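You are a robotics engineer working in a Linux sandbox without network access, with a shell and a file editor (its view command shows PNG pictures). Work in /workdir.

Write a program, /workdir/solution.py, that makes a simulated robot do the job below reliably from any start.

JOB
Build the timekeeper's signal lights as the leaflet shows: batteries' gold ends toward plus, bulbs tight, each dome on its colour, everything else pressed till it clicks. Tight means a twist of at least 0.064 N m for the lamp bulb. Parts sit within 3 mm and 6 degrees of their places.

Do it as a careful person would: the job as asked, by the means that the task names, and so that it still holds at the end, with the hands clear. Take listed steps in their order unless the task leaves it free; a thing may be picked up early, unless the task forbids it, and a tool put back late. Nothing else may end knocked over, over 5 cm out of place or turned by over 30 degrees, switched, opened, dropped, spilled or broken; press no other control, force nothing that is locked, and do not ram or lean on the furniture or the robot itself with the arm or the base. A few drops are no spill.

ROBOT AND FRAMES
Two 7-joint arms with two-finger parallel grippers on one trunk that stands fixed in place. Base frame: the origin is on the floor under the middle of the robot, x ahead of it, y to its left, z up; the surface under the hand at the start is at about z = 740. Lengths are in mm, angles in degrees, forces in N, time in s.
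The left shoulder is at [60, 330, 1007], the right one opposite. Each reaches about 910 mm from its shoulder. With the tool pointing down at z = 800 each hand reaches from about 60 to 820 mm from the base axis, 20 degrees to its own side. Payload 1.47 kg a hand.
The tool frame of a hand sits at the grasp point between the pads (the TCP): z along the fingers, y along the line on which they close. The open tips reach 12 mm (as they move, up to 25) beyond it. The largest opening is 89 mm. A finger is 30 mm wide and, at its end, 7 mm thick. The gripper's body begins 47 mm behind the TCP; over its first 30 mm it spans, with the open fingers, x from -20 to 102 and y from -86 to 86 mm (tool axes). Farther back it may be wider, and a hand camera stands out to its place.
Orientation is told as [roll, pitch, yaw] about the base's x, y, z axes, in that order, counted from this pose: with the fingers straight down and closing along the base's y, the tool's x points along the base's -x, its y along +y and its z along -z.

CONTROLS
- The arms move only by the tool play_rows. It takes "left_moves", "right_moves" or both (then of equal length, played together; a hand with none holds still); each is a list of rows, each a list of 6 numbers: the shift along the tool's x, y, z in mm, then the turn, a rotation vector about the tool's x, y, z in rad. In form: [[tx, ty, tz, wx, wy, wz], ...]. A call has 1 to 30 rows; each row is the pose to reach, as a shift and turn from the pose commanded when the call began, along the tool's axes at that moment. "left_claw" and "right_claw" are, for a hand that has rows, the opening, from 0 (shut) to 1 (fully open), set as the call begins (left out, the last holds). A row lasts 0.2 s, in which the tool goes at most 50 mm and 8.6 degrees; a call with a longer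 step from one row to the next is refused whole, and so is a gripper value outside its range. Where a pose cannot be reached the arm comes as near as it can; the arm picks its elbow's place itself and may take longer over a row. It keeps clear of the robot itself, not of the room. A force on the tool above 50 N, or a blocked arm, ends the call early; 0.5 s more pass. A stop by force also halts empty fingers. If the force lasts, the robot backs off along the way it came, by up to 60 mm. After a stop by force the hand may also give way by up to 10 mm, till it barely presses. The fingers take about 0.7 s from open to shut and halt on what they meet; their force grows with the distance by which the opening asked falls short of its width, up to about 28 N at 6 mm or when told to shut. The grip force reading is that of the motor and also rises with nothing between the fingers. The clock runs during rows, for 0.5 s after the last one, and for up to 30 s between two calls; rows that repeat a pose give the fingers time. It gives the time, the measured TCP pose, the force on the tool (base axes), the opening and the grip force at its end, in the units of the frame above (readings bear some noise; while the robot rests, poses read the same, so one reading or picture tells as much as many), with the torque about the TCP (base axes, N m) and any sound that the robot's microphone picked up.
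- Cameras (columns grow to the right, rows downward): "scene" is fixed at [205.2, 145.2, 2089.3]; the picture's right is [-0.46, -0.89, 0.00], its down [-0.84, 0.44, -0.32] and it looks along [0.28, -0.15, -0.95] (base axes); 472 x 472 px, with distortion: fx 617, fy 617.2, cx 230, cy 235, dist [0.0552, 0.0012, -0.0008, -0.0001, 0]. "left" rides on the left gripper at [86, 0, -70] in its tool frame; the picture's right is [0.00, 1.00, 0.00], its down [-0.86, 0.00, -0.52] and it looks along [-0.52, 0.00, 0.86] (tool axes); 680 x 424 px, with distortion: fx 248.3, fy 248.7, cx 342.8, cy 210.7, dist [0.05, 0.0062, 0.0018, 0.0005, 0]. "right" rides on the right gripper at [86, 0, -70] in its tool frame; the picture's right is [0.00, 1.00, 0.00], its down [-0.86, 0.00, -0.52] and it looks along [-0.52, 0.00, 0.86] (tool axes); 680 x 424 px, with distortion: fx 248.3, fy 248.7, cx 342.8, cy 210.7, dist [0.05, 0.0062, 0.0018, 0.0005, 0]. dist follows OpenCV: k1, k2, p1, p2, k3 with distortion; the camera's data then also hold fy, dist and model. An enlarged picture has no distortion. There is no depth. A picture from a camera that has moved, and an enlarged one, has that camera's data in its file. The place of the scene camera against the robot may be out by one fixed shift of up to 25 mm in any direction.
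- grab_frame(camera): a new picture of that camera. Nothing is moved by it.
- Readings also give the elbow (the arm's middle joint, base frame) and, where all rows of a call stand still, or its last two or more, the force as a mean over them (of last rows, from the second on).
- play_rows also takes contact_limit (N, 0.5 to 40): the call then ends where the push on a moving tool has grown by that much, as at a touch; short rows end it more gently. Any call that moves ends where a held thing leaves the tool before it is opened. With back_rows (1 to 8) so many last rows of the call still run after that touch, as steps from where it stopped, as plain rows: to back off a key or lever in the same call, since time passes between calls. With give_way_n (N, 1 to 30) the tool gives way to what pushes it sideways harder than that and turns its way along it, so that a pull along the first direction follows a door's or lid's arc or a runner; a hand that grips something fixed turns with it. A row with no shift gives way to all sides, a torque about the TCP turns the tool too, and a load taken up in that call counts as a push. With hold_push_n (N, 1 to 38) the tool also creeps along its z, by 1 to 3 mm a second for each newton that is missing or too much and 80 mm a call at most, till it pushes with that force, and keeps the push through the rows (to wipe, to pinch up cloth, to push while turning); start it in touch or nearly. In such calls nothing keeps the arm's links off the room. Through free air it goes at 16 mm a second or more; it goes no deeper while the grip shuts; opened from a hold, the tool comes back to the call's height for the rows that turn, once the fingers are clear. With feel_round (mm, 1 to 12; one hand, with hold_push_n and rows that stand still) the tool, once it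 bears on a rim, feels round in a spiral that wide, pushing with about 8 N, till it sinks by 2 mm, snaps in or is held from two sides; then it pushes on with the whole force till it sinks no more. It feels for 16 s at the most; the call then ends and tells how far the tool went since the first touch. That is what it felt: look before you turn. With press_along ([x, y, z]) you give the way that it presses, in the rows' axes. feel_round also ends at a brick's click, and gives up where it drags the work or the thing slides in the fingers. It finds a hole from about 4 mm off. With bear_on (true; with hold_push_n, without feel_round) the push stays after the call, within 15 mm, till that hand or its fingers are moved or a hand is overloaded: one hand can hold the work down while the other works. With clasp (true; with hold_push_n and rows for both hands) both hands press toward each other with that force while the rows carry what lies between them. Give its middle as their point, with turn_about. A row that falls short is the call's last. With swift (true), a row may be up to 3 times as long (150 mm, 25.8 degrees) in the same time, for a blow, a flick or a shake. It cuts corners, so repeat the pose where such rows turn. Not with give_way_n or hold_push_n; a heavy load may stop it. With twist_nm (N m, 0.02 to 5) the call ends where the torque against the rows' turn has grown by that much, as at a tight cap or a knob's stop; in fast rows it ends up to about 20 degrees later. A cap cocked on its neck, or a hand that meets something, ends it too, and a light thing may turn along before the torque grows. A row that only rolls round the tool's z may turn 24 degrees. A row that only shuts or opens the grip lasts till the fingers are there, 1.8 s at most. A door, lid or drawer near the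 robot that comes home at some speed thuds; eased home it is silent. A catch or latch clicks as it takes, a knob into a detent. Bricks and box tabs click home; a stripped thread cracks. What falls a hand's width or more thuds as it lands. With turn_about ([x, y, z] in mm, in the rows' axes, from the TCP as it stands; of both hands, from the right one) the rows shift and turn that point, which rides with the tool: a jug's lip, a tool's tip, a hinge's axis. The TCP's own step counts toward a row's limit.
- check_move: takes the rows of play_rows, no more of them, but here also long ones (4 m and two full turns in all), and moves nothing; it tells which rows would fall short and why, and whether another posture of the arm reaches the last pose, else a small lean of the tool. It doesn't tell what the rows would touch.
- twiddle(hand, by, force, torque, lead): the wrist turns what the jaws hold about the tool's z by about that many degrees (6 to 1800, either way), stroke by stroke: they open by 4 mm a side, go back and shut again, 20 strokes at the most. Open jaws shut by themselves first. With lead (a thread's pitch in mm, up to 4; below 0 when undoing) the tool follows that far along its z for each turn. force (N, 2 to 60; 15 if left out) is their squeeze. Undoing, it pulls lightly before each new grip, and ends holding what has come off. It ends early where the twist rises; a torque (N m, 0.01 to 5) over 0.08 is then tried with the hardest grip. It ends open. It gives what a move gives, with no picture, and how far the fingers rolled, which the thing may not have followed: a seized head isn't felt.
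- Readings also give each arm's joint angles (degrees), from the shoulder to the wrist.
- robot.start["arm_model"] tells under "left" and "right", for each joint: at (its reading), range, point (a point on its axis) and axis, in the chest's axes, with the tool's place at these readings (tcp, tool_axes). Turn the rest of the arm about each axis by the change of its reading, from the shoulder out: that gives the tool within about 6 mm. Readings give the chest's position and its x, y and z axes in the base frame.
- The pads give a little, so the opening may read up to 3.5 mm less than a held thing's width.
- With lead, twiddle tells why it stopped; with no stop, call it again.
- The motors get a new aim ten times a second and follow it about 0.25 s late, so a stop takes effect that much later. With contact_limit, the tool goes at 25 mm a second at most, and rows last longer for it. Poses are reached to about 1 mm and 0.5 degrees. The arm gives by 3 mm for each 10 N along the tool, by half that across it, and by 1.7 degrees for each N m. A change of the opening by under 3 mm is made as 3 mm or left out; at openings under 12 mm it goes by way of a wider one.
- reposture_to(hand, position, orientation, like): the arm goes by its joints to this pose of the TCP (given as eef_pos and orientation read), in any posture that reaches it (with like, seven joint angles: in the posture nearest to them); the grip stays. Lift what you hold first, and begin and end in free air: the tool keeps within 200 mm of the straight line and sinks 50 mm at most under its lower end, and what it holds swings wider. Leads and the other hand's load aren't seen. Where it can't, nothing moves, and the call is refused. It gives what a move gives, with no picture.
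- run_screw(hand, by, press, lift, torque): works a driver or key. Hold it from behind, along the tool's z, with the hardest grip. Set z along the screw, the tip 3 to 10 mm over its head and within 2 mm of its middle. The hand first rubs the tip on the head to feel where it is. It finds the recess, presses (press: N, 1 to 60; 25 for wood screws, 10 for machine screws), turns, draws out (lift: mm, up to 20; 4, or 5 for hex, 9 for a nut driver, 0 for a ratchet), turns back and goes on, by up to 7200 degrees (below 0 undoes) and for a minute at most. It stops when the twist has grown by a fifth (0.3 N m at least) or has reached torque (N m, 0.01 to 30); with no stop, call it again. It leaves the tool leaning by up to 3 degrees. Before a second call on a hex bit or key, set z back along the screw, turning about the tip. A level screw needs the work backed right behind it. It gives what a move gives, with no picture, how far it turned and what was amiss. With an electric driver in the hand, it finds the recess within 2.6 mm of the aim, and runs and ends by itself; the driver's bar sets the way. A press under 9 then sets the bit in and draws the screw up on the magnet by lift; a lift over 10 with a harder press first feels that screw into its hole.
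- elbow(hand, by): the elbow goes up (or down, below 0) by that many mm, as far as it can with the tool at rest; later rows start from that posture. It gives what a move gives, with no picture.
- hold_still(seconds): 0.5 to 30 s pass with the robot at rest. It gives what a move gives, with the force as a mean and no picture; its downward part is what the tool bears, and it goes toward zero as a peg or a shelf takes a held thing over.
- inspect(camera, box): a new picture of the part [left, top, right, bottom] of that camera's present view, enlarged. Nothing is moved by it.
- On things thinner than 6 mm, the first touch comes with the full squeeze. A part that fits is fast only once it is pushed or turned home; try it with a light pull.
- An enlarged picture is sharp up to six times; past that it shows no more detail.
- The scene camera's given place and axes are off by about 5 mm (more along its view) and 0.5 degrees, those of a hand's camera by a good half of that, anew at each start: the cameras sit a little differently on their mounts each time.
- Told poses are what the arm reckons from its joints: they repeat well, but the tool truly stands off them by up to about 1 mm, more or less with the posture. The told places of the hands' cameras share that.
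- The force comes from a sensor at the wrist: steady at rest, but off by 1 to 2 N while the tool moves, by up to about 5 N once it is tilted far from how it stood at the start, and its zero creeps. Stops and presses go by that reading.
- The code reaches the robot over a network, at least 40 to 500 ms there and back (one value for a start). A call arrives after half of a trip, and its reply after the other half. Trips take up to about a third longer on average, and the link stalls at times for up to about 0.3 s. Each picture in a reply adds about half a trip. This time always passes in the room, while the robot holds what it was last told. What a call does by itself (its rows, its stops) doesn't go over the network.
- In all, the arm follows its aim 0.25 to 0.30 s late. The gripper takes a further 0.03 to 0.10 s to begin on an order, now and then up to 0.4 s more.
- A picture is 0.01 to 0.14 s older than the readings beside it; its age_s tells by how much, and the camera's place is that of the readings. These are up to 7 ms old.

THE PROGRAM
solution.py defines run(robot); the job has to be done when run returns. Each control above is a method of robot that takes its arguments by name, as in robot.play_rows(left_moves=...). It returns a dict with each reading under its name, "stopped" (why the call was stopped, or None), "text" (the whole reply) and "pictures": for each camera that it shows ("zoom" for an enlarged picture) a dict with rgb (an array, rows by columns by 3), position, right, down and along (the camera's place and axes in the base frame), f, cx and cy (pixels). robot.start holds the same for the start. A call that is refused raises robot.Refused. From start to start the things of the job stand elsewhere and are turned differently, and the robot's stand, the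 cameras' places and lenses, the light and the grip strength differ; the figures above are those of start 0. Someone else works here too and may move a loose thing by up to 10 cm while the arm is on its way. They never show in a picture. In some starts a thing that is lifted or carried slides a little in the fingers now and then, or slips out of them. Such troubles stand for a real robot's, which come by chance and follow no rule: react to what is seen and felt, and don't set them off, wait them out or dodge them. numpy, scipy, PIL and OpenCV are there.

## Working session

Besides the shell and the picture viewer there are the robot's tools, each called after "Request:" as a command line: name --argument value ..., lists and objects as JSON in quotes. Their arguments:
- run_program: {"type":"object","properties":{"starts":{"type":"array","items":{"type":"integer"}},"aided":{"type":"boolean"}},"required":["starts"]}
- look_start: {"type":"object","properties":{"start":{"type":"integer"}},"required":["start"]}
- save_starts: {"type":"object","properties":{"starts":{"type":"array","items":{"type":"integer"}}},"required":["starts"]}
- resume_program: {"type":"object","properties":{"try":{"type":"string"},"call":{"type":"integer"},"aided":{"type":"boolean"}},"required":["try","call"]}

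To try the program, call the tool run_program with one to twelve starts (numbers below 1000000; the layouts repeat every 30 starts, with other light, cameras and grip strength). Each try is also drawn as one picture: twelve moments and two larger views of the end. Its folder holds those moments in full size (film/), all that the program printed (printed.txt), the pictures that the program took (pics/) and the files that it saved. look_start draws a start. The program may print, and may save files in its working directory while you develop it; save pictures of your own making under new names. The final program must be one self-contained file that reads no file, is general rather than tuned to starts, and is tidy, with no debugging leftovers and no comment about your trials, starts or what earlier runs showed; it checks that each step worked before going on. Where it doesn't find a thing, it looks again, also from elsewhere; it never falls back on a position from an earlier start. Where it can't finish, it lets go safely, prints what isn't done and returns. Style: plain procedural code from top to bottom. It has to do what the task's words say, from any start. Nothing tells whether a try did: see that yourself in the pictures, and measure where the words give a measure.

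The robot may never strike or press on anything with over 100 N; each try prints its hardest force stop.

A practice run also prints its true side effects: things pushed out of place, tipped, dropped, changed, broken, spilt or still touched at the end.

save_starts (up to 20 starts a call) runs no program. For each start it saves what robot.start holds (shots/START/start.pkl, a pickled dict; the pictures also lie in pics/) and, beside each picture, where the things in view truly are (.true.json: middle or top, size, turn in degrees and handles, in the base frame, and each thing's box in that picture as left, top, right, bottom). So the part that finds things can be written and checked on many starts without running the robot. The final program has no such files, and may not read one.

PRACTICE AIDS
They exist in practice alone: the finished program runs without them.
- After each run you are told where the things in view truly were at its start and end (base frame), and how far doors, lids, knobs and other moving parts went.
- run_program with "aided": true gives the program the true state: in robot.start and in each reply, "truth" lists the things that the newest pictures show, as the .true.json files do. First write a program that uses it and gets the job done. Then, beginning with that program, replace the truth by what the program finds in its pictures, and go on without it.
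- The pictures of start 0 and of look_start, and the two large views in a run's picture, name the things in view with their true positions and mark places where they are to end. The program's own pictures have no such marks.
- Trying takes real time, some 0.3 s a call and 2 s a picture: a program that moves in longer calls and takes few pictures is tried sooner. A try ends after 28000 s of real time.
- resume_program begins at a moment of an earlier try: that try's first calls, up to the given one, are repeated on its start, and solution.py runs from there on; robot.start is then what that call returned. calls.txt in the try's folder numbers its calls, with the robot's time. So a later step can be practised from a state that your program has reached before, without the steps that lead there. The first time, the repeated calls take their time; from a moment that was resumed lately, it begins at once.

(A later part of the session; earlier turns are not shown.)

```bash
cd /workdir; cat src/90_job.py
```

```text
# ---------------------------------------------------------------- keeping track of things

ATTEMPTS = 10
SURVEYS = ((0, 230), (45, 340), (-55, 120), (-20, 460))    # how far ahead and aside the cameras go


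def set_case(pose):
    world["case"] = np.r_[pose[0][:2], 0], turn(UP, heading_of(pose[1][:, 0]))
    for part in world["parts"]:
        if part["seat"]:
            part["pose"] = seat_pose(part["kind"], part["seat"])


def loose_parts(kind, colour):
    return [part for part in world["parts"] if (part["kind"], part["colour"]) == (kind, colour) and not part["seat"]]


def chart_table(views, fallen=()):
    """Notes the loose parts and the obstacles that these pictures show; a part that fell may lie on the case."""
    world["parts"] = [part for part in world["parts"] if part["seat"]]
    missing = [step[:2] for step in STEPS if all(part["seat"] != step[2] for part in world["parts"])]
    for level, tipped_too in ((TABLE, False), (TABLE, True), (DECK, True)):
        sorts = [sort for sort in dict.fromkeys(missing) if level == TABLE or sort == fallen]
        for part in agreed([part for view in views for part in sight(view, sorts, level, tipped_too)]):
            apart = all(np.linalg.norm(other["pose"][0] - part["pose"][0]) > (22 if level == TABLE else 15)
                        for other in world["parts"])
            if (part["kind"], part["colour"]) in missing and apart:
                missing.remove((part["kind"], part["colour"]))
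                world["parts"].append(dict(part, seat=None))
    find_obstacles(views)
    if not fallen:
        find_leaflet(views)


def survey(ahead, aside):
    """Pictures of the whole table from above."""
    views, axes = [], tilted(0, 16)
    for hand, side in (("right", -1), ("left", 1)):
        for x in (420, 590, 760):
            travel(hand, (np.array([x + ahead, aside * side, 1160]) - axes @ CAMERA_AT, axes))
            views.append(enlarged(hand, [124, 0, 560, 272]))
    return views


def ring_views(hand):
    """Pictures of the rings with the hand turned three ways."""
    rings = place(world["case"], [[x, y, DECK] for x, y in SOCKETS.values()])
    outward, views = unit((rings[1] - arm[hand]["points"][0]) * [1, 1, 0]), []
    for side, distance, slants in ((-80, 190, (-12, 0)), (0, 260, (0, 12, 24)), (80, 190, (-12, 0))):
        headings = heading_of(outward) + side + np.array([-20, 0, 20])
        for nearer in (0, 60, 120):
            try:
                go_to_view(rings[1] - outward * nearer, [hand], distance, headings, slants)
            except Setback:
                continue
            views.append(picture_of(hand, rings, 40))
            break
    return views


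def get_bearings():
    """Finds the case, calibrates the cameras on it and charts the table."""
    for hand in HANDS[::-1]:
        park(hand)
    views, surveys = [], iter(SURVEYS)
    for ahead, aside in surveys:
        views += survey(ahead, aside)
        balance_colours(views)
        world["case"] = find_case(views)
        if world["case"]:
            break
    else:
        raise Setback("the case is nowhere to be seen")
    chart_table(views)
    calibrate(ring_views("left") + ring_views("right"))
    views = [corrected(view, mount[view["hand"]]) for view in views]
    chart_table(views)
    for ahead, aside in surveys:
        if sum(part["score"] > 0.5 for part in world["parts"]) < len(STEPS):
            views += survey(ahead, aside)
            chart_table(views)


def chart_again(kind, colour, at_least):
    """Charts the table anew from at least that many surveys, and from more till a loose part of that kind shows."""
    views = []
    for count, (ahead, aside) in enumerate(SURVEYS, 1):
        views += survey(ahead, aside)
        if count >= at_least:
            update_case(views)
            chart_table(views, (kind, colour))
            if max((part["score"] for part in loose_parts(kind, colour)), default=0) > 0.55:
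                break
    world["stale"] = False


def mask_known_parts(view):
    """Marks as hidden what the seated and the held parts cover in a picture."""
    in_sight = [(part["pose"], part) for part in world["parts"] if part["seat"]]
    in_sight += [(compose(view["tool"], pose), part) for part, pose in held.values()]
    for pose, part in in_sight:
        cover = cv2.dilate(silhouette(view, pose, KINDS[part["kind"]]["body"]), np.ones((5, 5)))
        view["unhidden"] = unhidden(view) * (1 - cover)


def update_case(views):
    """Fits the case to its rings; searches the pictures for it if they are not where they were. Tells how it went."""
    for view in views:
        mask_known_parts(view)
    freedom = 5, 5, 0.5, 0.001, 0.001, 0.7
    pose, on_edge, seen = fit_outline(views, world["case"], RINGS, "ring", freedom, (5, 3, 2, 1.2))
    if on_edge < 0.6 or seen * len(views) < 0.12:
        rough = find_case(views)
        pose, on_edge, seen = fit_case(views, rough, (7, 4, 2.5, 1.5, 1.2)) if rough else (None, 0, 0)
        if on_edge < 0.6 or seen * len(views) < 0.4:
            return False
    set_case(pose)
    return True


def look_at_case(hand):
    rings = place(world["case"], [[x, y, DECK] for x, y in SOCKETS.values()])
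    return update_case([picture_of(hand, rings, 40)])


def fit_loose(views, part, pose, reaches):
    """Fits a loose part as it rests or, if that is clearly better, as propped up by what is beside it."""
    fit = fit_part(views, part, pose, (3, 3, 0.3, 0.3, 0.3, 4), reaches=reaches)
    if is_beside_something(part["kind"], pose):
        propped = fit_part(views, part, pose, (3, 3, 4, 6, 6, 4), reaches=reaches)
        if propped[1] > fit[1] + 0.1 and body_points(part["kind"], propped[0])[:, 2].min() > TABLE - 2:
            return propped
    return fit


def find_again(view, part):
    """The pose of a loose part in a close picture; None if it does not show there."""
    mask_known_parts(view)
    kind, before = part["kind"], part["pose"]
    levels = (TABLE, DECK) if is_over_case(before[0], 60) else (TABLE,)
    others = [other["pose"][0] for other in world["parts"] if other is not part]
    found = [seen for level in levels for seen in sight(view, [(kind, part["colour"])], level)
             if all(np.linalg.norm(other - seen["pose"][0]) > 15 for other in others)]
    pose, on_edge, in_view = fit_loose([view], part, before, (6, 4, 2.5, 1.5, 1.2))
    if part["score"] > 0.5 and on_edge * in_view > 0.65:
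        found.append(dict(pose=pose, score=0.6 * on_edge * in_view))
    if not found:
        return None
    pose = max(found, key=lambda seen: seen["score"] - np.linalg.norm(seen["pose"][0] - before[0]) / 150)["pose"]
    if "hollow" in KINDS[kind] and pose[1][:, 2] @ before[1][:, 2] < -0.7:
        pose = end_for_end(pose)
    return end_for_end(pose) if is_reversed(view, kind, pose) else pose


def locate(part):
    """Takes a close look at a loose part from above or, if it does not show, from aslant. Gives the picture."""
    misses = 0
    for _ in range(5):
        before = part["pose"]
        hand = go_to_view(before[0], HANDS, 200 + 60 * misses, slants=SLANTS[misses * 3:], part=part)
        view = picture_of(hand, before[0], 55 + 70 * misses + max(KINDS[part["kind"]]["half"]))
        part["pose"] = find_again(view, part) or before
        if part["pose"] is before:
            misses += 1
            if misses > 1:
                break
        elif np.linalg.norm(part["pose"][0] - before[0]) < 30 and abs(part["pose"][1][:, 2] @ before[1][:, 2]) > 0.7:
            part["pose"] = fit_loose([view], part, part["pose"], (3, 2, 1.2))[0]
            return view
    world["stale"] = True
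    raise Setback("the %s is not where it was" % part["kind"])


# ---------------------------------------------------------------- taking and placing

# How a held part may have slid: how far down, and by what pitch.
SLIDES = ((0, 0), (4, 0), (8, 0), (13, 0), (-4, 0), (0, -10), (0, 10), (0, -22), (0, 22), (6, -12), (6, 12))


def is_gripping(hand, part):
    return -5 < reading[hand + "_opening"] - width_of(part) < 8


def check_grip(hand):
    if not is_gripping(hand, held[hand][0]):
        raise Setback("the %s has slipped out" % held[hand][0]["kind"])


def part_picture(hand, part, pose, margin=14):
    corners = lattice((-1, 1), (-1, 1), (-1, 1)) * KINDS[part["kind"]]["half"]
    return picture_of(hand, place(pose, corners), margin)


def close_in(part, plan, top_view):
    """Brings the open fingers over a part and fits the planned grip to a last look. Tells whether it still serves."""
    hand, (p, R) = plan["hand"], plan["take"]
    grip = compose(invert(part["pose"]), (p, R))
    set_opening(hand, grip_openings(part)[1] + 6)
    travel(hand, (p + way_off(R) * 50, R))
    views = [top_view, part_picture(hand, part, part["pose"])]
    pose, _, _ = fit_loose(views, part, part["pose"], (6, 4, 2.5))
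    pose, on_edge, _ = fit_part(views[1:], part, pose, (2, 2, 0.3, 0.3, 0.3, 2), reaches=(4, 2.5, 1.5, 1.2))
    if on_edge < 0.4:
        raise Setback("the %s is not between the fingers" % part["kind"])
    part["pose"] = pose
    if is_reversed(views[1], part["kind"], pose):
        part["pose"] = end_for_end(pose)
        return False
    p, R = plan["take"] = compose(pose, grip)
    spare = room_for_hand(p[None], R[None], grip_openings(part), obstacles(part))
    return np.isfinite(pose_costs(hand, p[None], R[None], spare + 4, 40)[0])


def take(part, plan):
    """Takes a part up with the planned grip."""
    hand, (p, R) = plan["hand"], plan["take"]
    move(hand, (p + way_off(R) * 40, R), opening=grip_openings(part)[1], rest=2)
    stopped = move(hand, (p, R), step=4, contact_limit=6)
    if not is_at(hand, (p, R), 2.5 if stopped else 5):
        world["stale"] = True
        raise Setback("the fingers did not get down beside the %s" % part["kind"])
    play(hand, [aim[hand]] * 4, 0)
    if not is_gripping(hand, part):
        raise Setback("the fingers did not close on the %s" % part["kind"])
    pose_in_hand = compose(invert(tool_pose(hand)), part["pose"])
    pose_in_hand[0][1] = 0
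    held[hand] = part, pose_in_hand
    move(hand, raised(aim[hand], 50), step=12)
    check_grip(hand)


def fit_in_hand(view, part, pose):
    """A held part's pose and score, trying places farther down and other pitches in case it has slid."""
    view["unhidden"] = cv2.erode(np.ones(view["rgb"].shape[:2], np.float32), np.ones((7, 7)), borderValue=0)
    axes, pose = view["tool"][1], compose(view["tool"], pose)
    down = unit(-axes[2] * [1, 0, 1] + [0, 0, 0.3])
    best, end_on = (-1, None), abs(facing(view, pose)) > 0.9 and part["kind"] != "cover"
    for drop, pitch in SLIDES:
        if pitch and end_on:    # Seen along its axis, a round part's outline tells nothing of its pitch.
            continue
        doubt = (0.04 + 0.004 * abs(drop)) * (drop != 0) + (0.09 + 0.007 * abs(pitch)) * (pitch != 0)
        freedom = (2, 1, 2, 0.7, 4, 0.7) if pitch else (1.2, 1, 1.2, 0.7, 1, 0.7)
        start = nudged(pose, np.r_[down * drop, 0, pitch, 0], axes)
        found, on_edge, _ = fit_part([view], part, start, freedom, reaches=(3.5, 2.5, 1.5, 1.2), axes=axes,
                                     any_edge=0.12)
        best = max(best, (on_edge - doubt, found), key=lambda fit: fit[0])
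    return best[1], best[0]


def look_in_hand(hand):
    """Measures how the held part sits between the fingers."""
    check_grip(hand)
    part, pose = held[hand]
    view = part_picture(hand, part, compose(tool_pose(hand), pose))
    found, score = fit_in_hand(view, part, pose)
    if score < 0.3:
        raise Setback("the %s does not show clearly in the hand" % part["kind"])
    if is_reversed(view, part["kind"], found):
        found = end_for_end(found)
    held[hand] = part, compose(invert(view["tool"]), found)


def tool_for(hand, goal, axes):
    """The tool pose, nearest to these axes, that puts the held part at its goal."""
    part, pose = held[hand]
    carried = axes @ pose[1]
    if part["kind"] == "cover":
        wanted = goal[1] @ turn(UP, 0 if carried[:, 0] @ goal[1][:, 0] > 0 else 180)
    else:
        wanted = Rotation.align_vectors([goal[1][:, 2]], [carried[:, 2]])[0].as_matrix() @ carried
    return compose((goal[0], wanted), invert(pose))


def let_go(hand):
    """Opens the fingers and draws them off upward."""
    part, pose = held.pop(hand)
    part["pose"] = compose(tool_pose(hand), pose)
    play(hand, [raised(aim[hand], 0.3)] * 4, grip_openings(part)[1])
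    p, R = aim[hand]
    move(hand, (p + way_off(R) * 45, R), step=10)


def lay_down(hand, goal, axes):
    part = held[hand][0]
    travel(hand, raised(tool_for(hand, goal, axes), 40))
    look_in_hand(hand)
    move(hand, raised(tool_for(hand, goal, axes), 10), step=10)
    move(hand, raised(tool_for(hand, goal, axes), -4), step=1.2, contact_limit=4)
    let_go(hand)
    part["pose"] = goal


def height_over(hand, goal):
    return (compose(tool_pose(hand), held[hand][1])[0] - goal[0])[2]


def downward(hand):
    return (aim[hand][1].T @ -UP).tolist()


def ease_off(hand):
    """Lets the tool give way till it hardly presses."""
    play(hand, [aim[hand]] * 8, hold_push_n=1.5, give_way_n=2, press_along=downward(hand))


def make_sure_of_case(hand):
    """Finds the case from where the hand is or, if its rings are hidden there, from a better place."""
    if look_at_case(hand):
        return
    back = aim[hand]
    if not look_at_case(go_to_view(place(world["case"], [*SOCKETS["amber"], DECK]), [hand], 240)):
        world["stale"] = True
        raise Setback("the case's rings are not where they were")
    travel(hand, back)


def line_up(hand, spot, axes):
    """Brings the held part over its seat, by pictures of both. Gives the tool's pose with the part seated."""
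    kind = held[hand][0]["kind"]
    for find_case_with in (make_sure_of_case, look_at_case):
        find_case_with(hand)
        look_in_hand(hand)
        p, R = tool_for(hand, seat_pose(kind, spot), axes)
        if (room_for_hand(p[None] + UP, R[None], grip_openings(held[hand][0])[:1], obstacles())[0] < -2.5
                or rotation_between(R, axes) > 45):
            raise Setback("the %s sits too badly in the fingers" % kind)
        if np.linalg.norm((p - aim[hand][0])[:2]) > 15 or rotation_between(R, aim[hand][1]) > 10:
            travel_above(hand, (p, R), HOVER[kind] + 45, HOVER[kind])
        move(hand, raised((p, R), HOVER[kind]), step=10, rest=2)
    return p, R


def set_in_seat(hand, spot, axes):
    """Lowers the held part into its seat and lets go once it bears there."""
    part = held[hand][0]
    kind = part["kind"]
    usual, highest = {"battery": (9.5, 11.5), "bulb": (8.5, 10.5)}.get(kind, (3.5, 3.5))
    travel_above(hand, tool_for(hand, seat_pose(kind, spot), axes), HOVER[kind] + 45, HOVER[kind])
    for _ in range(2):
        seated = line_up(hand, spot, axes)
        goal, world["clicks"] = seat_pose(kind, spot), 0
        bears = move(hand, raised(seated, -6), step=(HOVER[kind] + 6) / 24, contact_limit=5)
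        check_grip(hand)
        if height_over(hand, goal) > usual and not world["clicks"]:
            play(hand, [aim[hand]] * 5, hold_push_n=12, feel_round=4, press_along=downward(hand))
        if np.linalg.norm(reading[hand + "_ft_force"]) > 4.5:
            ease_off(hand)
        check_grip(hand)
        if world["clicks"] or (bears and height_over(hand, goal) <= highest):
            let_go(hand)
            part.update(seat=spot, pose=goal, presses=0)
            return
        move(hand, raised(aim[hand], HOVER[kind] + 20 - height_over(hand, goal)), step=10)
    raise Setback("the %s does not go into its seat" % kind)


def stroke(part, point, headings, path):
    """Sets the shut finger tips on a point of a part and takes them along a path, pressing lightly."""
    hand, pose = plan_from_above(point, tip_length(0), [0], part, 45, headings)
    set_opening(hand, 0)
    travel(hand, raised(pose, 50))
    touches = move(hand, raised(pose, -6), step=2, contact_limit=3)
    if touches:
        move(hand, raised(aim[hand], -1.2))
        (p, R), level = aim[hand], not path[:, 2].any()
        options = dict(contact_limit=8) if level else dict(hold_push_n=4, press_along=downward(hand))
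        play(hand, [(p + shift, R) for shift in path], **options)
    move(hand, raised(aim[hand], 45), step=5)
    set_opening(hand, 60)
    if not touches:
        world["stale"] = True
        raise Setback("the %s is not under the finger tips" % part["kind"])


def topple(part):
    """Tips a cover that lies on its side over its lower edge, best onto its open side. Tells whether there was room."""
    (p, R), (_, half_width, half_height) = part["pose"], KINDS["cover"]["half"]
    for way in np.outer((-1, 1), unit(R[:, 2] * [1, 1, 0])):
        flat = raised((p + way * (half_width + half_height), turn(np.cross(UP, way), 90) @ R), half_height - half_width)
        rim = place(flat, lattice(np.linspace(-1, 1, 9), (-1, 0, 1), (-1, 1)) * KINDS["cover"]["half"])
        if distance_to(rim, obstacles(part), 0).min() > 3:
            arc = turn(np.cross(UP, way), np.linspace(0, 60, 20)) @ UP - UP
            stroke(part, p + UP * half_width + way * half_height, heading_of(way) + np.array([90, -90]),
                   arc * 2 * half_width)
            part["pose"] = flat
            return True
    return False


def drag_clear(part):
    """Drags or rolls a part toward more room."""
    body = body_points(part["kind"], part["pose"])
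    top = body[body[:, 2] > body[:, 2].max() - 0.6].mean(0)
    ways = turn(UP, np.arange(0, 360, 15))[:, :, 0]
    merit = sum(np.minimum(distance_to(body + ways[:, None] * far, obstacles(part), 0).min(1), 25)
                for far in (10, 20, 30))
    merit -= 0.25 * np.ptp(body @ ways.T, axis=0) + 0.6 * np.min(strains(top + ways * 30), 0)
    way = ways[merit.argmax()]
    rolls = part["kind"] != "cover" and abs(part["pose"][1][2, 2]) < 0.7
    length = 25 + 0.8 * (top[2] - TABLE) if rolls else 32
    stroke(part, top, heading_of(way) + np.array([0, 180, 30, -30, 150, 210]), np.linspace(0 * way, length * way, 20))
    part["pose"] = part["pose"][0] + way * 28, part["pose"][1]


def make_grippable(part):
    on_its_side = part["kind"] == "cover" and abs(part["pose"][1][2, 1]) > 0.9
    if not (on_its_side and topple(part)):
        drag_clear(part)


def find_grip(part, seat, relays):
    """Finds a part and brings a hand over it. Gives the plan, or None if no grip serves as the part lies."""
    top_view = locate(part)
    world["misses"] += 1
    for _ in range(3 if world["misses"] <= 3 else 0):
        plan = plan_transfer(part, seat, relays)
        if not np.isfinite(plan["cost"]):
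            break
        if close_in(part, plan, top_view):
            return plan
    return None


def bring(kind, colour, spot):
    """Takes a loose part of that kind to its seat, by way of the table if it needs another grip."""
    parts = loose_parts(kind, colour)
    if not parts:
        world["stale"] = True
        raise Setback("no loose %s is to be seen" % kind)
    part = parts[0]
    if len(parts) > 1:
        part = min(parts, key=lambda part: (part["score"] < 0.55, plan_transfer(part, seat_pose(kind, spot))["cost"]))
    for relays in range(4):
        plan = find_grip(part, seat_pose(kind, spot), relays)
        if plan is None:
            world["misses"] = 0
            make_grippable(part)
            continue
        take(part, plan)
        world["misses"] = 0
        if plan["to_seat"]:
            set_in_seat(plan["hand"], spot, plan["give"][1])
            return part
        lay_down(plan["hand"], plan["goal"], plan["give"][1])
    raise Setback("no grip takes the %s to its seat" % kind)


# ---------------------------------------------------------------- fastening

def shows_in_seat(hand, part):
    look_at_case(hand)
    seat = part["pose"]
    view = part_picture(hand, part, seat)
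    if part["kind"] == "dome":
        ring = silhouette(view, seat, [lathe((-33.5, 34))])
        view["unhidden"] = unhidden(view) * (1 - ring)
    pose, on_edge, _ = fit_part([view], part, raised(seat, 2), (3, 3, 2, 2, 2, 2))
    off = pose[0] - seat[0]
    return (on_edge > 0.48 and np.linalg.norm(off[:2]) < 4.5 and off[2] < 11
            and angle_between(pose[1][:, 2], seat[1][:, 2]) < 14)


def check_in_seat(hand, part):
    """Looks whether a part stands in its seat, and once more from elsewhere before it counts as loose again."""
    if shows_in_seat(hand, part):
        return
    if not shows_in_seat(go_to_view(part["pose"][0], part=part), part):
        part["seat"], world["stale"] = None, True
    raise Setback("the %s did not show in its seat" % part["kind"])


def press_home(part):
    """Presses on a part's top with the shut finger tips, till it clicks."""
    height = KINDS[part["kind"]]["half"][1 if part["kind"] == "battery" else 2]
    hand, pose = plan_from_above(raised(part["pose"], height)[0], tip_length(0), [0], part, 16)
    set_opening(hand, 70)
    travel(hand, raised(pose, 50))
    check_in_seat(hand, part)
    pose = raised(part["pose"], height)[0] - pose[1][:, 2] * tip_length(0), pose[1]
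    move(hand, raised(pose, 16), opening=0, step=8, rest=3)
    move(hand, raised(pose, -3), step=1.6, contact_limit=5)
    for force in (15, 27, 38, 38):
        if not world["clicks"]:
            play(hand, [aim[hand]] * 9, hold_push_n=force, give_way_n=2, press_along=downward(hand))
    ease_off(hand)
    move(hand, raised(aim[hand], 40), step=10)
    aim[hand] = tool_pose(hand)
    if not world["clicks"]:
        part["presses"] += 1
        if part["presses"] > 2:
            part["seat"] = None     # It is to be taken up and set in anew.
        raise Setback("the %s did not click" % part["kind"])


def holds_twist(hand):
    """Grips the bulb and turns it on slowly. Tells whether the twist rose well past what counts as tight."""
    p, R = aim[hand]
    play(hand, [(p, R)] * 4, 0)
    stopped = play(hand, [(p, R @ turn(UP, angle)) for angle in np.arange(0.5, 12.1, 0.5)], twist_nm=0.09)
    gripped = 24 < reading[hand + "_opening"] < 31
    play(hand, [aim[hand]] * 4, 42)
    return bool(stopped) and gripped


def screw_tight(part):
    """Grips the standing bulb from above and turns it till the twist is well past what counts as tight."""
    height = KINDS["bulb"]["grip"] + 13
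    hand, pose = plan_from_above(raised(part["pose"], height)[0], 0, (28, 42), part, 4)
    set_opening(hand, 60)
    travel(hand, raised(pose, 50))
    check_in_seat(hand, part)
    pose = raised(part["pose"], height)[0], pose[1]
    move(hand, raised(pose, 30), opening=40, step=10, rest=2)
    if move(hand, pose, step=4, contact_limit=6):
        raise Setback("the fingers met something beside the bulb")
    tight = False
    for _ in range(3):
        if not tight:
            reply = call("twiddle", hand=hand, by=900, force=15, torque=0.08, lead=2.5)
            aim[hand] = tool_pose(hand)
            tight = "torque asked" in str(reply["stopped"]) and holds_twist(hand)
    move(hand, raised(aim[hand], 45), step=10)
    if not tight:
        raise Setback("the bulb did not come tight")


def recover():
    """After a setback: puts down what is still held and lifts the hand clear."""
    hand = link["working"]
    if hand is None:
        return
    aim[hand] = tool_pose(hand)
    if hand in held and not is_gripping(hand, held[hand][0]):
        del held[hand]
        world["stale"] = True
    if hand not in held and reading[hand + "_finger_force"] > 5 and reading[hand + "_opening"] > 5:
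        set_opening(hand, min(reading[hand + "_opening"] + 12, FULL_OPENING))
    move(hand, raised(aim[hand], max(10, 900 - aim[hand][0][2])), step=12)
    if hand in held:
        put_aside(hand)


def place_aside(hand):
    """A free place for the held part, as near to a way that it rests as the grip allows: its pose and the tool's."""
    part, pose = held[hand]
    goals = [resting(spot, heading, rest) for spot in free_spots(part) for rest in ways_to_lay(part)
             for heading in range(0, 360, 45)]
    if not goals:
        return None
    tools = [compose((goal[0], goal[1] @ turn(UP, roll)), invert(pose)) for goal in goals for roll in rolls_of(part)]
    p, R = (np.array(x) for x in zip(*tools))
    drop = np.maximum(1 - room_for_hand(p, R, grip_openings(part), []), 0)
    p += UP * drop[:, None]
    lean = angle_between(R[:, :, 2], -UP)
    spare = np.where(lean < 80, room_for_hand(p, R, grip_openings(part), obstacles()), -1)
    costs = pose_costs(hand, p, R, spare) + 0.4 * lean + 40 * np.abs(R[:, 2, 1]) + 4 * drop
    best = costs.argmin()
    return (goals[best // len(rolls_of(part))], (p[best], R[best])) if np.isfinite(costs[best]) else None


def set_down(hand, depth):
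    """Lowers the held part till it bears, that far at the most, and lets go."""
    move(hand, raised(aim[hand], -depth), step=2.3, contact_limit=4)
    let_go(hand)


def put_aside(hand):
    """Lays the held part gently on a free place or, failing that, right below the hand."""
    part, aside = held[hand][0], place_aside(hand)
    if aside:
        travel(hand, raised(aside[1], 40))
        set_down(hand, 55)
        part["pose"] = aside[0]
    else:
        set_down(hand, aim[hand][0][2] - TABLE)
        world["stale"] = True


def carry_out(kind, colour, spot):
    """One step of the leaflet, tried again after setbacks."""
    world.update(mishaps=[], misses=0)
    for attempt in range(ATTEMPTS):
        try:
            if attempt:
                recover()
            if world["stale"]:
                chart_again(kind, colour, 1 + attempt // 3)
            part = next((part for part in world["parts"] if part["seat"] == spot), None)
            part = part or bring(kind, colour, spot)
            if kind == "bulb":
                screw_tight(part)
            elif kind == "reflector":
                check_in_seat(link["working"], part)
            elif not world["clicks"]:
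                press_home(part)
            return
        except (Setback, link["robot"].Refused, ValueError) as trouble:
            print("Setback:", trouble)
            world["mishaps"].append(link["goal"])
    raise Setback("the %s could not be fitted" % kind)


def finish():
    """Leaves the hands empty and clear of the work."""
    try:
        recover()
        if link["working"]:
            park(link["working"])
    except (Setback, link["robot"].Refused, ValueError) as trouble:
        print("The hand could not be parked:", trouble)
        for hand in list(held):
            set_down(hand, aim[hand][0][2] - TABLE)


def run(robot):
    begin(robot)
    left_to_do = list(STEPS)
    try:
        get_bearings()
        while left_to_do:
            carry_out(*left_to_do[0])
            del left_to_do[0]
    except Exception as trouble:
        print("Stopped:", trouble)
        print("Not done:", ", ".join(step[0] for step in left_to_do))
    finish()
```

```bash
cd /workdir; cat src/75_fallen.py
```

```text
# ---------------------------------------------------------------- finding a part that fell on the case

KNOWN = 0.3


def per_mm_on_deck(view):
    return view["f"] / (view["pose"][0][2] - DECK)


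def accounted_for(view):
    """1 where a picture shows the fingers or an edge of the case's fittings or of a seated part, else 0."""
    fittings = (((DECK + 2, 10), (DECK + 20, 10)), ((DECK + 5, 22.5),), ((DECK, 27.5),), ((DECK, 31.7),))
    known = [(world["case"], [lathe(*profile) + [x, y, 0]]) for x, y in SOCKETS.values() for profile in fittings]
    known += [(part["pose"], body) for part in world["parts"] if part["seat"] for body in telling_edges(part["kind"])]
    mask, width = 1 - unhidden(view), np.ones((int(2 * per_mm_on_deck(view)) | 1,) * 2)
    for pose, body in known:
        mask = np.maximum(mask, cv2.morphologyEx(silhouette(view, pose, body), cv2.MORPH_GRADIENT, width))
    return mask


def edge_maps(view, colour, reach):
    """For sixteen directions in a picture: how clearly a thing of that colour ends that way, within that many mm."""
    down, across = np.gradient(cv2.GaussianBlur(view["rgb"].astype(np.float32), (0, 0), 0.8), axis=(0, 1))
    like_down, like_across = np.gradient(cv2.GaussianBlur(likeness(view, colour), (0, 0), 2))
    spread, known, maps = int(2 * reach * per_mm_on_deck(view)) | 1, accounted_for(view), []
    for x, y, _ in turn(UP, np.arange(16) * 22.5)[:, :, 0].tolist():
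        sharp = np.linalg.norm(across * x + down * y, axis=2) - 2 * np.linalg.norm(down * x - across * y, axis=2)
        ends = ramp(-(like_across * x + like_down * y), 0, 0.2) + (0.7 if colour == "metal" else 0.4)
        edges = np.where(known, KNOWN, np.minimum(ends, 1) * ramp(sharp, 0.5, 5))
        maps.append(cv2.GaussianBlur(cv2.dilate(edges, np.ones((spread, spread))), (0, 0), spread / 5))
    return np.array(maps)


def all_leans(kind):
    """Axes for every way in which a part may lie, as far as its outline tells them apart."""
    if kind == "cover":
        return [turn(UP, heading) @ turn([0, 1, 0], pitch) @ turn([1, 0, 0], roll)
                for heading in range(0, 180, 6) for pitch in (-20, -10, 0, 10, 20) for roll in np.arange(8) * 22.5]
    return [turn(UP, heading) @ turn([0, 1, 0], tilt) for tilt in range(0, 181 if kind in ("bulb", "dome") else 91, 15)
            for heading in np.linspace(0, 360, 1 + int(23 * math.sin(math.radians(tilt))), endpoint=False)]


def likely_spots(views, kind, colour):
    """The places over the case that best have that colour in all the pictures, in groups of near ones."""
    least, most = min(KINDS[kind]["half"]), max(KINDS[kind]["half"])
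    grid = lattice(range(-148, 149, 4), range(-96, 97, 4), np.arange(least - 2, 36 + min(most, 2 * least), 4) + DECK)
    spots, likely = place(world["case"], grid), 1
    for view in views:
        like = likeness(view, "metal" if colour == "white" else colour) * unhidden(view) + (1 - unhidden(view)) / 2
        like = cv2.GaussianBlur(like, (0, 0), 0.5 * least * per_mm_on_deck(view))
        likely *= 0.1 + sample(like, project(view, spots).reshape(75, -1, 2)).ravel()
    for part in world["parts"]:
        if part["seat"] and (kind != "dome" or part["kind"] == "cover"):
            likely *= distance_to(spots, part_blocks(part)) > least - 6
    best = np.argsort(-likely)[:min(np.count_nonzero(likely), 4000 if kind == "cover" else 40000)]
    cells = (grid[best, :2] + [150, 100]) // 40 @ [10, 1]
    return [spots[best[cells == cell]] for cell in np.unique(cells)]


def telling_edges(kind):
    """The bodies whose outlines give a part away."""
    return [KINDS[kind]["body"]] + [[lathe((8, 20.2))]] * (kind == "reflector")


def edge_match(views, maps, kind, spots, R):
    """How well the outlines of a part with these axes match the maps of edges at each of some near places."""
    middle, match = spots.mean(0), 0
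    for view, edges in zip(views, maps):
        points, normals = map(np.vstack, zip(*(outline(view, (middle, R), body, 32) for body in telling_edges(kind))))
        depths = (np.vstack([middle, spots]) - view["pose"][0]) @ view["pose"][1][:, 2]
        offsets = project(view, place((middle, R), points)) - project(view, middle)
        pixels = np.round(project(view, spots)[:, None] + offsets * (depths[0] / depths[1:])[:, None, None])
        columns, rows = np.clip(pixels.astype(int), 0, np.array(edges.shape[:0:-1]) - 1).transpose(2, 0, 1)
        match = match + edges[np.round(np.angle(normals @ [1, 1j]) * 8 / np.pi).astype(int), rows, columns].mean(1)
    return match / len(views) * (spots[:, 2] + body_points(kind, (0 * middle, R))[:, 2].min() > DECK - 5)


def find_fallen(views, kind, colour):
    """Tries every pose for a part that lies anyhow on the case. Gives scores and poses, the best first."""
    wide, narrow = ([edge_maps(view, colour, reach) for view in views] for reach in (2.5, 1.1))
    rough, tried, found = [], [], []
    for spots, R in itertools.product(likely_spots(views, kind, colour), all_leans(kind)):
        match = edge_match(views, wide, kind, spots, R)
        rough.append((match.max(), (spots[match.argmax()], R)))
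    for _, pose in sorted(rough, key=lambda fit: -fit[0]):
        if len(tried) < 40 and sum(np.linalg.norm(other - pose[0]) < 9 for other in tried) < 6:
            tried.append(pose[0])
            pose = fit_outline(views, pose, telling_edges(kind)[-1], colour, (4, 4, 4, 7, 7, 7),
                               (4, 3, 2, 1.5, 1.2), any_edge=0.1)[0]
            shapes = [silhouette(view, pose, KINDS[kind]["body"]) * unhidden(view) for view in views]
            inside = sum(np.vdot(shape, likeness(view, "metal" if colour in ("white", "grey") else colour)) for shape, view in zip(shapes, views)) / sum(map(np.sum, shapes))
            found.append((edge_match(views, narrow, kind, pose[0][None], pose[1])[0], pose, inside))
    return sorted(found, key=lambda fit: -fit[0])
```

```bash
cd /workdir; cat src/10_core.py src/20_shapes.py src/30_motion.py
```

```text
"""Builds the timekeeper's signal lights in the order of the leaflet.

The hand cameras survey the table and are calibrated on the case's coloured rings. Each part is then
found by fitting its outline, taken with a planned grip, checked in the hand and put in its seat.
Lengths are in mm, angles in degrees and forces in N.
"""
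import itertools
import math

import cv2
import numpy as np
from scipy.optimize import least_squares
from scipy.spatial.transform import Rotation

HANDS = ("left", "right")
UP = np.array([0.0, 0.0, 1.0])
FINGERS_DOWN = np.diag([-1.0, 1.0, -1.0])
CAMERA_AT = np.array([86.0, 0.0, -70.0])
CAMERA_PITCH = 31.1
FULL_OPENING = 88.7
TABLE = 740.0
DECK = TABLE + 38.0
SIDE = {"left": 1, "right": -1}
PARKING = np.array([230.0, 620.0, 1030.0])

link = {}       # the robot
reading = {}    # its newest readings
aim = {}        # per hand, the pose last commanded
arm = {}        # per hand, the arm's joints with all angles at zero
mount = {}      # per hand, the correction of its camera's place
balance = {}    # per hand, the gains that take out its camera's colour cast
held = {}       # per hand, the part that it holds and that part's pose in the tool's frame
world = dict(parts=[], blocks=[], leaflet=[], case=None, clicks=0, stale=False, mishaps=[], misses=0)


class Setback(Exception):
    """A step did not work out and may be tried again."""


# ---------------------------------------------------------------- geometry

def turn(axis, degrees):
    return Rotation.from_rotvec(np.multiply.outer(np.radians(degrees), np.asarray(axis, float))).as_matrix()


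def unit(v):
    return v / np.maximum(np.linalg.norm(v, axis=-1, keepdims=True), 1e-9)


def heading_of(v):
    return math.degrees(math.atan2(v[1], v[0]))


def angle_between(a, b):
    return np.degrees(np.arccos(np.clip(np.sum(unit(a) * unit(b), axis=-1), -1, 1)))


def rotation_between(A, B):
    return math.degrees(Rotation.from_matrix(A.T @ B).magnitude())


def tilted(heading, tilt):
    """Tool axes with the camera's side toward that heading and raised by that tilt."""
    return turn(UP, heading) @ turn([0, -1, 0], tilt) @ np.diag([1.0, -1.0, -1.0])


def compose(a, b):
    """Poses are pairs of a place and axes; b is given in the frame of a."""
    return a[0] + a[1] @ b[0], a[1] @ b[1]


def invert(a):
    return -a[1].T @ a[0], a[1].T


def place(pose, points):
    return pose[0] + np.asarray(points, float) @ pose[1].T


def raised(pose, height):
    return pose[0] + UP * height, pose[1]


# ---------------------------------------------------------------- kinematics

def read_arm(hand, start):
    model = start["arm_model"][hand]
    points, axes = np.array(model["point"], float), unit(np.array(model["axis"], float))
    tcp, tool = np.array(model["tcp"], float), np.array(model["tool_axes"], float).T
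    for j in range(7):
        back = turn(axes[j], -model["at"][j])
        points[j + 1:] = (points[j + 1:] - points[j]) @ back.T + points[j]
        axes[j + 1:] = axes[j + 1:] @ back.T
        tcp, tool = back @ (tcp - points[j]) + points[j], back @ tool
    chest = np.array(start["chest position"], float), np.array(start["chest axes"], float).T
    axes = axes @ chest[1].T
    low, high = np.array(model["range"], float).T + [[6], [-6]]
    low[3] = 26
    arm[hand] = dict(points=place(chest, points), axes=axes, tool=compose(chest, (tcp, tool)), low=low, high=high,
                     skew=np.array([np.cross(np.eye(3), a) for a in axes]))


def forward(hand, joints):
    """For rows of joint angles: the tool's places and axes, and the joints' places and axes."""
    model, angles = arm[hand], np.radians(joints)
    R, t = np.tile(np.eye(3), (len(angles), 1, 1)), np.zeros((len(angles), 3))
    points, axes = np.empty((2, len(angles), 7, 3))
    for j, skew in enumerate(model["skew"]):
        points[:, j], axes[:, j] = R @ model["points"][j] + t, R @ model["axes"][j]
        angle = angles[:, j, None, None]
        R = R @ (np.eye(3) + np.sin(angle) * skew + (1 - np.cos(angle)) * (skew @ skew))
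        t = points[:, j] - R @ model["points"][j]
    return R @ model["tool"][0] + t, R @ model["tool"][1], points, axes


def inverse(hand, p, R, like=None):
    """Joint angles for rows of tool poses, with the elbow up, and a cost that is infinite out of reach."""
    model = arm[hand]
    wrist = p - 200 * R[:, :, 2] - model["points"][0]
    joints = np.tile([0.0, 20, 0, 90, 0, 60, 0], (len(p), 1))
    joints[:, 0] = np.degrees(np.arctan2(wrist[:, 1], wrist[:, 0])) * model["axes"][0][2]
    if like is not None:
        joints[:, :6] = like[:6]
    for step in range(36):
        at, axes, points, spins = forward(hand, joints)
        error = np.hstack([(p - at) / 300, R[:, :, 2] - axes[:, :, 2]])
        J = np.concatenate([np.cross(spins, at[:, None] - points) / 300, np.cross(spins, axes[:, None, :, 2])], 2)
        J = J[:, :6].transpose(0, 2, 1)
        drift = -np.radians(joints[:, :6]) * [0, 0, 0.4, 0, 0.25, 0] * (step < 24 and like is None)
        damped = J @ J.transpose(0, 2, 1) + (2e-3 if step < 24 else 2e-4) * np.eye(6)
        rest = np.linalg.solve(damped, error[:, :, None] - J @ drift[:, :, None])
        change = drift + (J.transpose(0, 2, 1) @ rest)[:, :, 0]
        change *= np.minimum(1, 0.35 / np.maximum(np.abs(change).max(1, keepdims=True), 1e-9))
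        joints[:, :6] = np.clip(joints[:, :6] + np.degrees(change), model["low"][:6], model["high"][:6])
    at, axes, _, spins = forward(hand, joints)
    joints[:, 6] = np.degrees(np.arctan2(np.sum(np.cross(axes[:, :, 0], R[:, :, 0]) * spins[:, 6], 1),
                                         np.sum(axes[:, :, 0] * R[:, :, 0], 1)))
    miss = np.linalg.norm(p - at, axis=1) + 3 * angle_between(axes[:, :, 2], R[:, :, 2])
    size = np.abs(joints)
    cost = (np.maximum(45 - joints[:, 3], 0) * 0.6 + np.maximum(joints[:, 3] - 148, 0) * 1.5
            + np.maximum(size[:, 6] - 130, 0) * 0.4 + np.maximum(size[:, 4] - 45, 0) * 0.3 + size[:, 2] * 0.1)
    from_other = np.linalg.norm(p[:, :2] - PARKING[:2] * [1, -SIDE[hand]], axis=1)
    from_shoulder = np.linalg.norm(wrist + [0, 2 * model["points"][0][1], 0], axis=1)
    cost += np.maximum(500 - from_other, 0) * 0.1 + np.maximum(380 - from_shoulder, 0) * 0.1
    for other, (place_then, axes_then) in world["mishaps"]:
        alike = (np.linalg.norm(p - place_then, axis=1) < 130) & (np.sum(R * axes_then, (1, 2)) > 2.75)
        cost += 10 * alike * (other == hand)
    usable = ((miss < 0.7) & (size[:, 6] < model["high"][6]) & (size[:, 4] < 110) & (joints[:, 3] < 166)
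              & (from_other > 280) & (from_shoulder > 280))
    return joints, np.where(usable, cost, np.inf)


# ---------------------------------------------------------------- shapes and clearances

def lathe(*profile):
    """Points of a turned body from pairs of height and radius."""
    angles = np.radians(np.arange(0, 360, 7.5))
    return np.array([[r * math.cos(a), r * math.sin(a), z] for z, r in profile for a in angles])


def lattice(xs, ys, zs):
    return np.array([[x, y, z] for x in xs for y in ys for z in zs], float)


# Each kind of part, about its middle, with z toward its top (a battery's: toward its gold end):
# its body in convex pieces, half its size, the height at which it is gripped, how far past that the finger tips
# may reach (best first), how it can rest (a tilt, a roll and its middle's height; the usual way first),
# how it may be propped up, and the edge of the hollow in its underside, if that is what tells its ends apart.
KINDS = {
    "battery": dict(body=[lathe((-25, 12), (-24.2, 12.8), (22.6, 12.8), (23.4, 12))],
                    half=(12.8, 12.8, 25), grip=0, over=(8, 5.5, 3.5), rests=[(90, 0, 12.8), (0, 0, 25)]),
    "cover": dict(body=[lattice((-61.1, 61.1), (-20.3, 20.3), (-16.4, 16.4))],
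                  half=(61.3, 20.4, 16.4), grip=0, over=(6.5, 2, -3),
                  rests=[(0, 0, 16.4), (90, 0, 61.3), (90, 90, 20.4), (180, 0, 16.4)],
                  hollow=lattice((-58.6, 58.6), (-17.8, 17.8), [-16.4])),
    "cap": dict(body=[lathe((-9.7, 15.9), (6.2, 15.9), (9.7, 13))],
                half=(15.9, 15.9, 9.7), grip=0, over=(5, 2, -1),
                rests=[(0, 0, 9.7), (90, 0, 15.9), (180, 0, 9.7)], hollow=lathe((-8.7, 5.15))),
    "reflector": dict(body=[lathe((-8, 19.5), (-7, 20.5), (8, 20.5))],
                      half=(20.5, 20.5, 8), grip=0, over=(-0.5, -2, 2),
                      rests=[(0, 0, 8), (90, 0, 20.5), (180, 0, 8)], hollow=lathe((-8, 11.5))),
    "bulb": dict(body=[lathe((25.8, 0), (25, 5.6), (22, 10.6), (18, 13.3), (13, 14.1), (8, 14.1), (2, 12.6), (-5, 8.2)),
                       lathe((-5, 8.2), (-11.2, 7.5)), lathe((-11.2, 5.6), (-23.2, 5.4), (-24.2, 3))],
                 half=(14.1, 14.1, 26), grip=11, over=(9, 6.5, 4.5), rests=[(76, 0, 11.6), (170, 0, 25.8)]),
    "dome": dict(body=[lathe((-33.5, 26.8), (17.8, 26.7), (25, 23.7), (30, 17.4), (32.3, 11.3), (33.5, 0))],
                 half=(26.9, 26.9, 33.5), grip=0, over=(12, 8, 4), rests=[(90, 0, 26.8), (0, 0, 33.5)],
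                 propped=[(27, 0, 42)]),
}

# Places on the case, in its own frame: the origin lies under its middle on the floor.
SOCKETS = {"green": (-82.0, 34.7), "amber": (0.0, 34.7), "red": (82.0, 34.7)}
CELLS = ((-77.2, -43.3), (-22.5, -43.3))
BAY = (-49.9, -43.3)
STEM = (74.3, -43.3)

# The leaflet's steps: each part's kind and colour, and where its middle sits in the end.
STEPS = ([("battery", "red and gold", (x, y, DECK + 15)) for x, y in CELLS]
         + [("cover", "white", (*BAY, DECK + 17)), ("cap", "white", (*STEM, DECK + 14))]
         + [("reflector", "metal", (x, y, DECK + 8)) for x, y in SOCKETS.values()]
         + [("bulb", "grey", (x, y, DECK + 31)) for x, y in SOCKETS.values()]
         + [("dome", colour, (x, y, DECK + 33.5)) for colour, (x, y) in SOCKETS.items()])


def block(pose, half, turned=False):
    """An obstacle: a box, or a cylinder about its z axis."""
    return pose[0], pose[1], np.array(half, float), turned


def part_blocks(part):
    pose, kind = part["pose"], part["kind"]
    if kind == "bulb":
        return [block((place(pose, [0, 0, 11]), pose[1]), (13.5, 13.5, 13.5), True),
                block((place(pose, [0, 0, -13]), pose[1]), (8, 8, 13), True)]
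    return [block(pose, KINDS[kind]["half"], kind != "cover")]


def case_blocks():
    def standing(x, y, half_x, half_y, top, turned=False):
        middle = place(world["case"], [x, y, (TABLE + top) / 2])
        return block((middle, world["case"][1]), (half_x, half_y, (top - TABLE) / 2), turned)

    blocks = [standing(0, 0, 130, 78, DECK), standing(*STEM, 5, 5, DECK + 16, True)]
    for x, y in SOCKETS.values():
        blocks += [standing(x, y, 10.3, 10.3, DECK + 20, True), standing(x, y, 23.5, 23.5, DECK + 5, True)]
    for x, y in CELLS:
        for end in (-1, 1):
            blocks += [standing(x + 21 * end, y, 3, 16.4, DECK + 12), standing(x + 27 * end, y, 1.5, 9, DECK + 19)]
    return blocks


def obstacles(without=None):
    """Everything known to stand on the table."""
    blocks = world["blocks"] + world["leaflet"] + (case_blocks() if world["case"] else [])
    carried = [part for part, _ in held.values()]
    for part in world["parts"]:
        if part["pose"] is not None and not any(part is other for other in carried + [without]):
            blocks += part_blocks(part)
    return blocks


def distance_to(points, blocks, ground=TABLE):
    """How far each point is from the ground and the blocks; below zero within them."""
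    gap = points[..., 2] - ground
    flat = points.reshape(-1, 3)
    low, high = flat.min(0, initial=np.inf) - 40, flat.max(0, initial=-np.inf) + 40
    for middle, axes, half, turned in blocks:
        extent = np.abs(axes) @ half
        if (middle + extent < low).any() or (middle - extent > high).any():
            continue
        x, y, z = np.moveaxis(np.abs((points - middle) @ axes), -1, 0)
        sides = [np.hypot(x, y) - half[0], z - half[2]] if turned else [x - half[0], y - half[1], z - half[2]]
        outside = np.sqrt(sum(np.maximum(side, 0) ** 2 for side in sides))
        gap = np.minimum(gap, outside + np.minimum(np.max(sides, 0), 0))
    return gap


def tip_length(opening):
    """How far the finger tips reach beyond the TCP."""
    return math.sqrt(55 ** 2 - (35.5 - (FULL_OPENING - opening) / 2) ** 2) - 30


def hand_pieces(opening):
    """The hand as convex pieces in the tool's frame: two pads, then the parts behind them."""
    tip, inner = tip_length(opening), opening / 2
    pads, links = [], []
    for side in (-1, 1):
        pads.append(np.vstack([lattice((-15, -7.5, 0, 7.5, 15), (inner, inner + 7), (tip, tip - 9, tip - 22, tip - 38)),
                               lattice((-7, 7), [inner + 12], (tip - 9, tip - 22))]) * [1, side, 1])
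        links.append(np.vstack([lattice((-14, 14), (inner - 2, inner + 14, inner + 27), (tip - 40, tip - 56)),
                                lattice((-10, 10), [inner + 42], (tip - 70, tip - 85)),
                                lattice((-14, 14), (12, 40), [-62])]) * [1, side, 1])
    body = np.vstack([lattice((-20, 0, 20), (-45, -22, 0, 22, 45), [-47]),
                      lattice((-30, 30), (-50, 0, 50), (-85, -120)), lattice((-48,), (-20, 0, 20), (-85, -125)),
                      lathe((-155, 42), (-200, 45), (-250, 60))[::6]])
    camera = lattice((70, 87, 104), (-14, 14), (-60, -78, -96))
    return pads + links + [body, camera]


def clearance(p, R, points, blocks):
    """For rows of tool poses, the least distance of points that ride with the tool from the blocks."""
    return distance_to(p[:, None] + points @ R.transpose(0, 2, 1), blocks).min(1)


def riding_points(hand):
    """Points all over a hand and what it holds."""
    points = hand_pieces(reading[hand + "_opening"])
    if hand in held:
        part, pose = held[hand]
        half = np.array(KINDS[part["kind"]]["half"])
        points.append(place(pose, lattice((-1, 0, 1), (-1, 0, 1), (-1, 0, 1)) * half))
    return np.vstack(points)


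# ---------------------------------------------------------------- moving

def call(control, **arguments):
    reply = getattr(link["robot"], control)(**arguments)
    reading.update({name: value for name, value in reply.items() if name.startswith(HANDS)})
    heard = str(reply.get("heard") or "")
    world["clicks"] += "snap" in heard or "click" in heard
    return reply


def tool_pose(hand):
    axes = Rotation.from_euler("xyz", reading[hand + "_orientation"], degrees=True).as_matrix() @ FINGERS_DOWN
    return np.array(reading[hand + "_eef_pos"], float), axes


def is_at(hand, pose, within=3.0):
    p, R = tool_pose(hand)
    return np.linalg.norm(p - pose[0]) < within and rotation_between(R, pose[1]) < within


def play(hand, poses, opening=None, **options):
    """Plays tool poses as rows and keeps track of the commanded pose. Tells why it stopped, or None."""
    back = invert(aim[hand])
    rows = [np.r_[p, Rotation.from_matrix(R).as_rotvec()].tolist() for p, R in (compose(back, x) for x in poses)]
    if opening is not None:
        options[hand + "_claw"] = float(np.clip(opening / FULL_OPENING, 0, 1))
    reply = call("play_rows", **{hand + "_moves": rows}, **options)
    aim[hand] = poses[-1]
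    if reply["stopped"] or "hold_push_n" in options or "out of reach" in reply["text"]:
        aim[hand] = tool_pose(hand)
    return reply["stopped"]


def move(hand, pose, step=40.0, rest=1, **options):
    """Moves the tool in a straight line."""
    p, R = aim[hand]
    spin = Rotation.from_matrix(R.T @ pose[1]).as_rotvec()
    count = math.ceil(max(min(np.linalg.norm(pose[0] - p) / step, 24), math.degrees(np.linalg.norm(spin)) / 7, 1))
    poses = [(p + (pose[0] - p) * s, R @ Rotation.from_rotvec(spin * s).as_matrix())
             for s in np.arange(1, count + 1) / count]
    return play(hand, poses + poses[-1:] * rest, **options)


def set_opening(hand, opening):
    if abs(opening - reading[hand + "_opening"]) > 2:
        play(hand, [aim[hand]] * 3, opening)


def reposture(hand, pose, joints):
    """Goes to a pose by the joints. Tells whether the robot found a way."""
    angles = Rotation.from_matrix(pose[1] @ FINGERS_DOWN).as_euler("xyz", degrees=True)
    try:
        reply = call("reposture_to", hand=hand, position=pose[0].tolist(), orientation=angles.tolist(),
                     like=joints.tolist())
    except link["robot"].Refused:
        return False
    aim[hand] = pose
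    if reply["stopped"] or not is_at(hand, pose, 10):
        aim[hand] = tool_pose(hand)
        raise Setback("the arm stopped on its way: %s" % reply["stopped"])
    return True


def route(hand, goal, goal_joints):
    """Three legs of joint angles (up, across, down), no higher than it takes to keep clear of what stands about."""
    ends = [tool_pose(hand), goal]
    blocks, points = obstacles(), riding_points(hand)
    best = -np.inf, None
    for height in (0, 860, 900, 950, 1000, 1050, 1100):
        stops = [np.array(reading[hand + "_joint angles"], float)] * 2 + [goal_joints] * 2
        for via, (p, R) in enumerate(ends, 1):
            if height > p[2]:
                inward = (arm[hand]["points"][0] - p) * [1, 1, 0]
                pull = np.clip(np.linalg.norm(inward) - 640, 0, 0.35 * (height - p[2]))
                above = p + UP * (height - p[2]) + unit(inward) * pull
                roll = stops[via][6]
                stops[via] = inverse(hand, above[None], R[None], stops[via])[0][0]
                stops[via][6] = np.clip(roll + (stops[via][6] - roll + 180) % 360 - 180, -172, 172)
        legs = [np.linspace(a, b, int(np.abs(b - a).max() * 2) + 1) for a, b in zip(stops, stops[1:])]
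        gaps = []
        for leg in legs:
            p, R, joints, _ = forward(hand, np.vstack([leg[::4], leg[-1]]))
            forearm = np.linspace(joints[:, 3], joints[:, 5], 5, axis=1)
            gaps.append(np.minimum(clearance(p, R, points, blocks), distance_to(forearm, blocks).min(1) - 60))
            if leg is legs[1]:
                over_table = clearance(p, R, points, [])
        spare = min(gaps[0].min() - min(gaps[0][0] - 3, 20), gaps[1].min() - 26, over_table.min() - 66,
                    gaps[2].min() - np.clip(gaps[2][-1] - 3, 0, 20))
        if spare > best[0] and min(gaps[1].min(), gaps[2].min(), gaps[0].min() - min(gaps[0][0] - 3, 0)) > 0:
            best = spare, legs
        if spare >= 0:
            break
    if best[1] is None:
        raise Setback("no free way leads there")
    return best[1]


def follow(hand, poses):
    """Plays a dense path of tool poses as rows."""
    rows = [aim[hand]]
    for pose, following in zip(poses, poses[1:]):
        if np.linalg.norm(following[0] - rows[-1][0]) > 25 or rotation_between(following[1], rows[-1][1]) > 7.5:
            rows.append(pose)
    if play(hand, rows[1:] + poses[-1:] * 2) or not is_at(hand, poses[-1], 10):
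        aim[hand] = tool_pose(hand)
        raise Setback("the arm fell short on its way")


def glide(hand, leg, end=None):
    """Goes along a path of joint angles: by the joints, in pieces if need be, or else by rows."""
    p, R, _, _ = forward(hand, leg)
    poses = list(zip(p, R))[:-1] + [end or (p[-1], R[-1])]
    off_line = np.linalg.norm(np.cross(p - p[0], unit(p[-1] - p[0])), axis=1).max()
    if off_line < 150 and p[:, 2].min() > min(p[0, 2], p[-1, 2]) - 35 and reposture(hand, poses[-1], leg[-1]):
        return
    if len(leg) < 60:
        follow(hand, poses)
    else:
        glide(hand, leg[:len(leg) // 2 + 1])
        glide(hand, leg[len(leg) // 2:], end)


def travel(hand, goal):
    """Takes the tool through free air to a pose, with the other arm out of the way."""
    if link["working"] not in (None, hand):
        park(link["working"])
    link.update(working=hand, goal=(hand, goal))
    joints, cost = inverse(hand, goal[0][None], goal[1][None])
    if not np.isfinite(cost[0]):
        raise Setback("a pose is out of reach")
    if not is_at(hand, aim[hand], 1.5):
        aim[hand] = tool_pose(hand)
    legs = [leg for leg in route(hand, goal, joints[0]) if len(leg) > 2]
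    for leg in legs:
        glide(hand, leg, goal if leg is legs[-1] else None)
    if aim[hand] is not goal or not is_at(hand, goal, 1.0):
        move(hand, goal)


def travel_above(hand, pose, highest, lowest):
    """Takes the tool above a pose, as high as the arm's reach allows between these two heights."""
    heights = np.linspace(highest, lowest, 4)
    _, costs = inverse(hand, pose[0] + heights[:, None] * UP, np.tile(pose[1], (4, 1, 1)))
    travel(hand, raised(pose, heights[np.isfinite(costs).argmax()]))


def park(hand):
    link["working"] = hand
    travel(hand, (PARKING * [1, SIDE[hand], 1], tilted(60 * SIDE[hand], 0)))
    link["working"] = None
```

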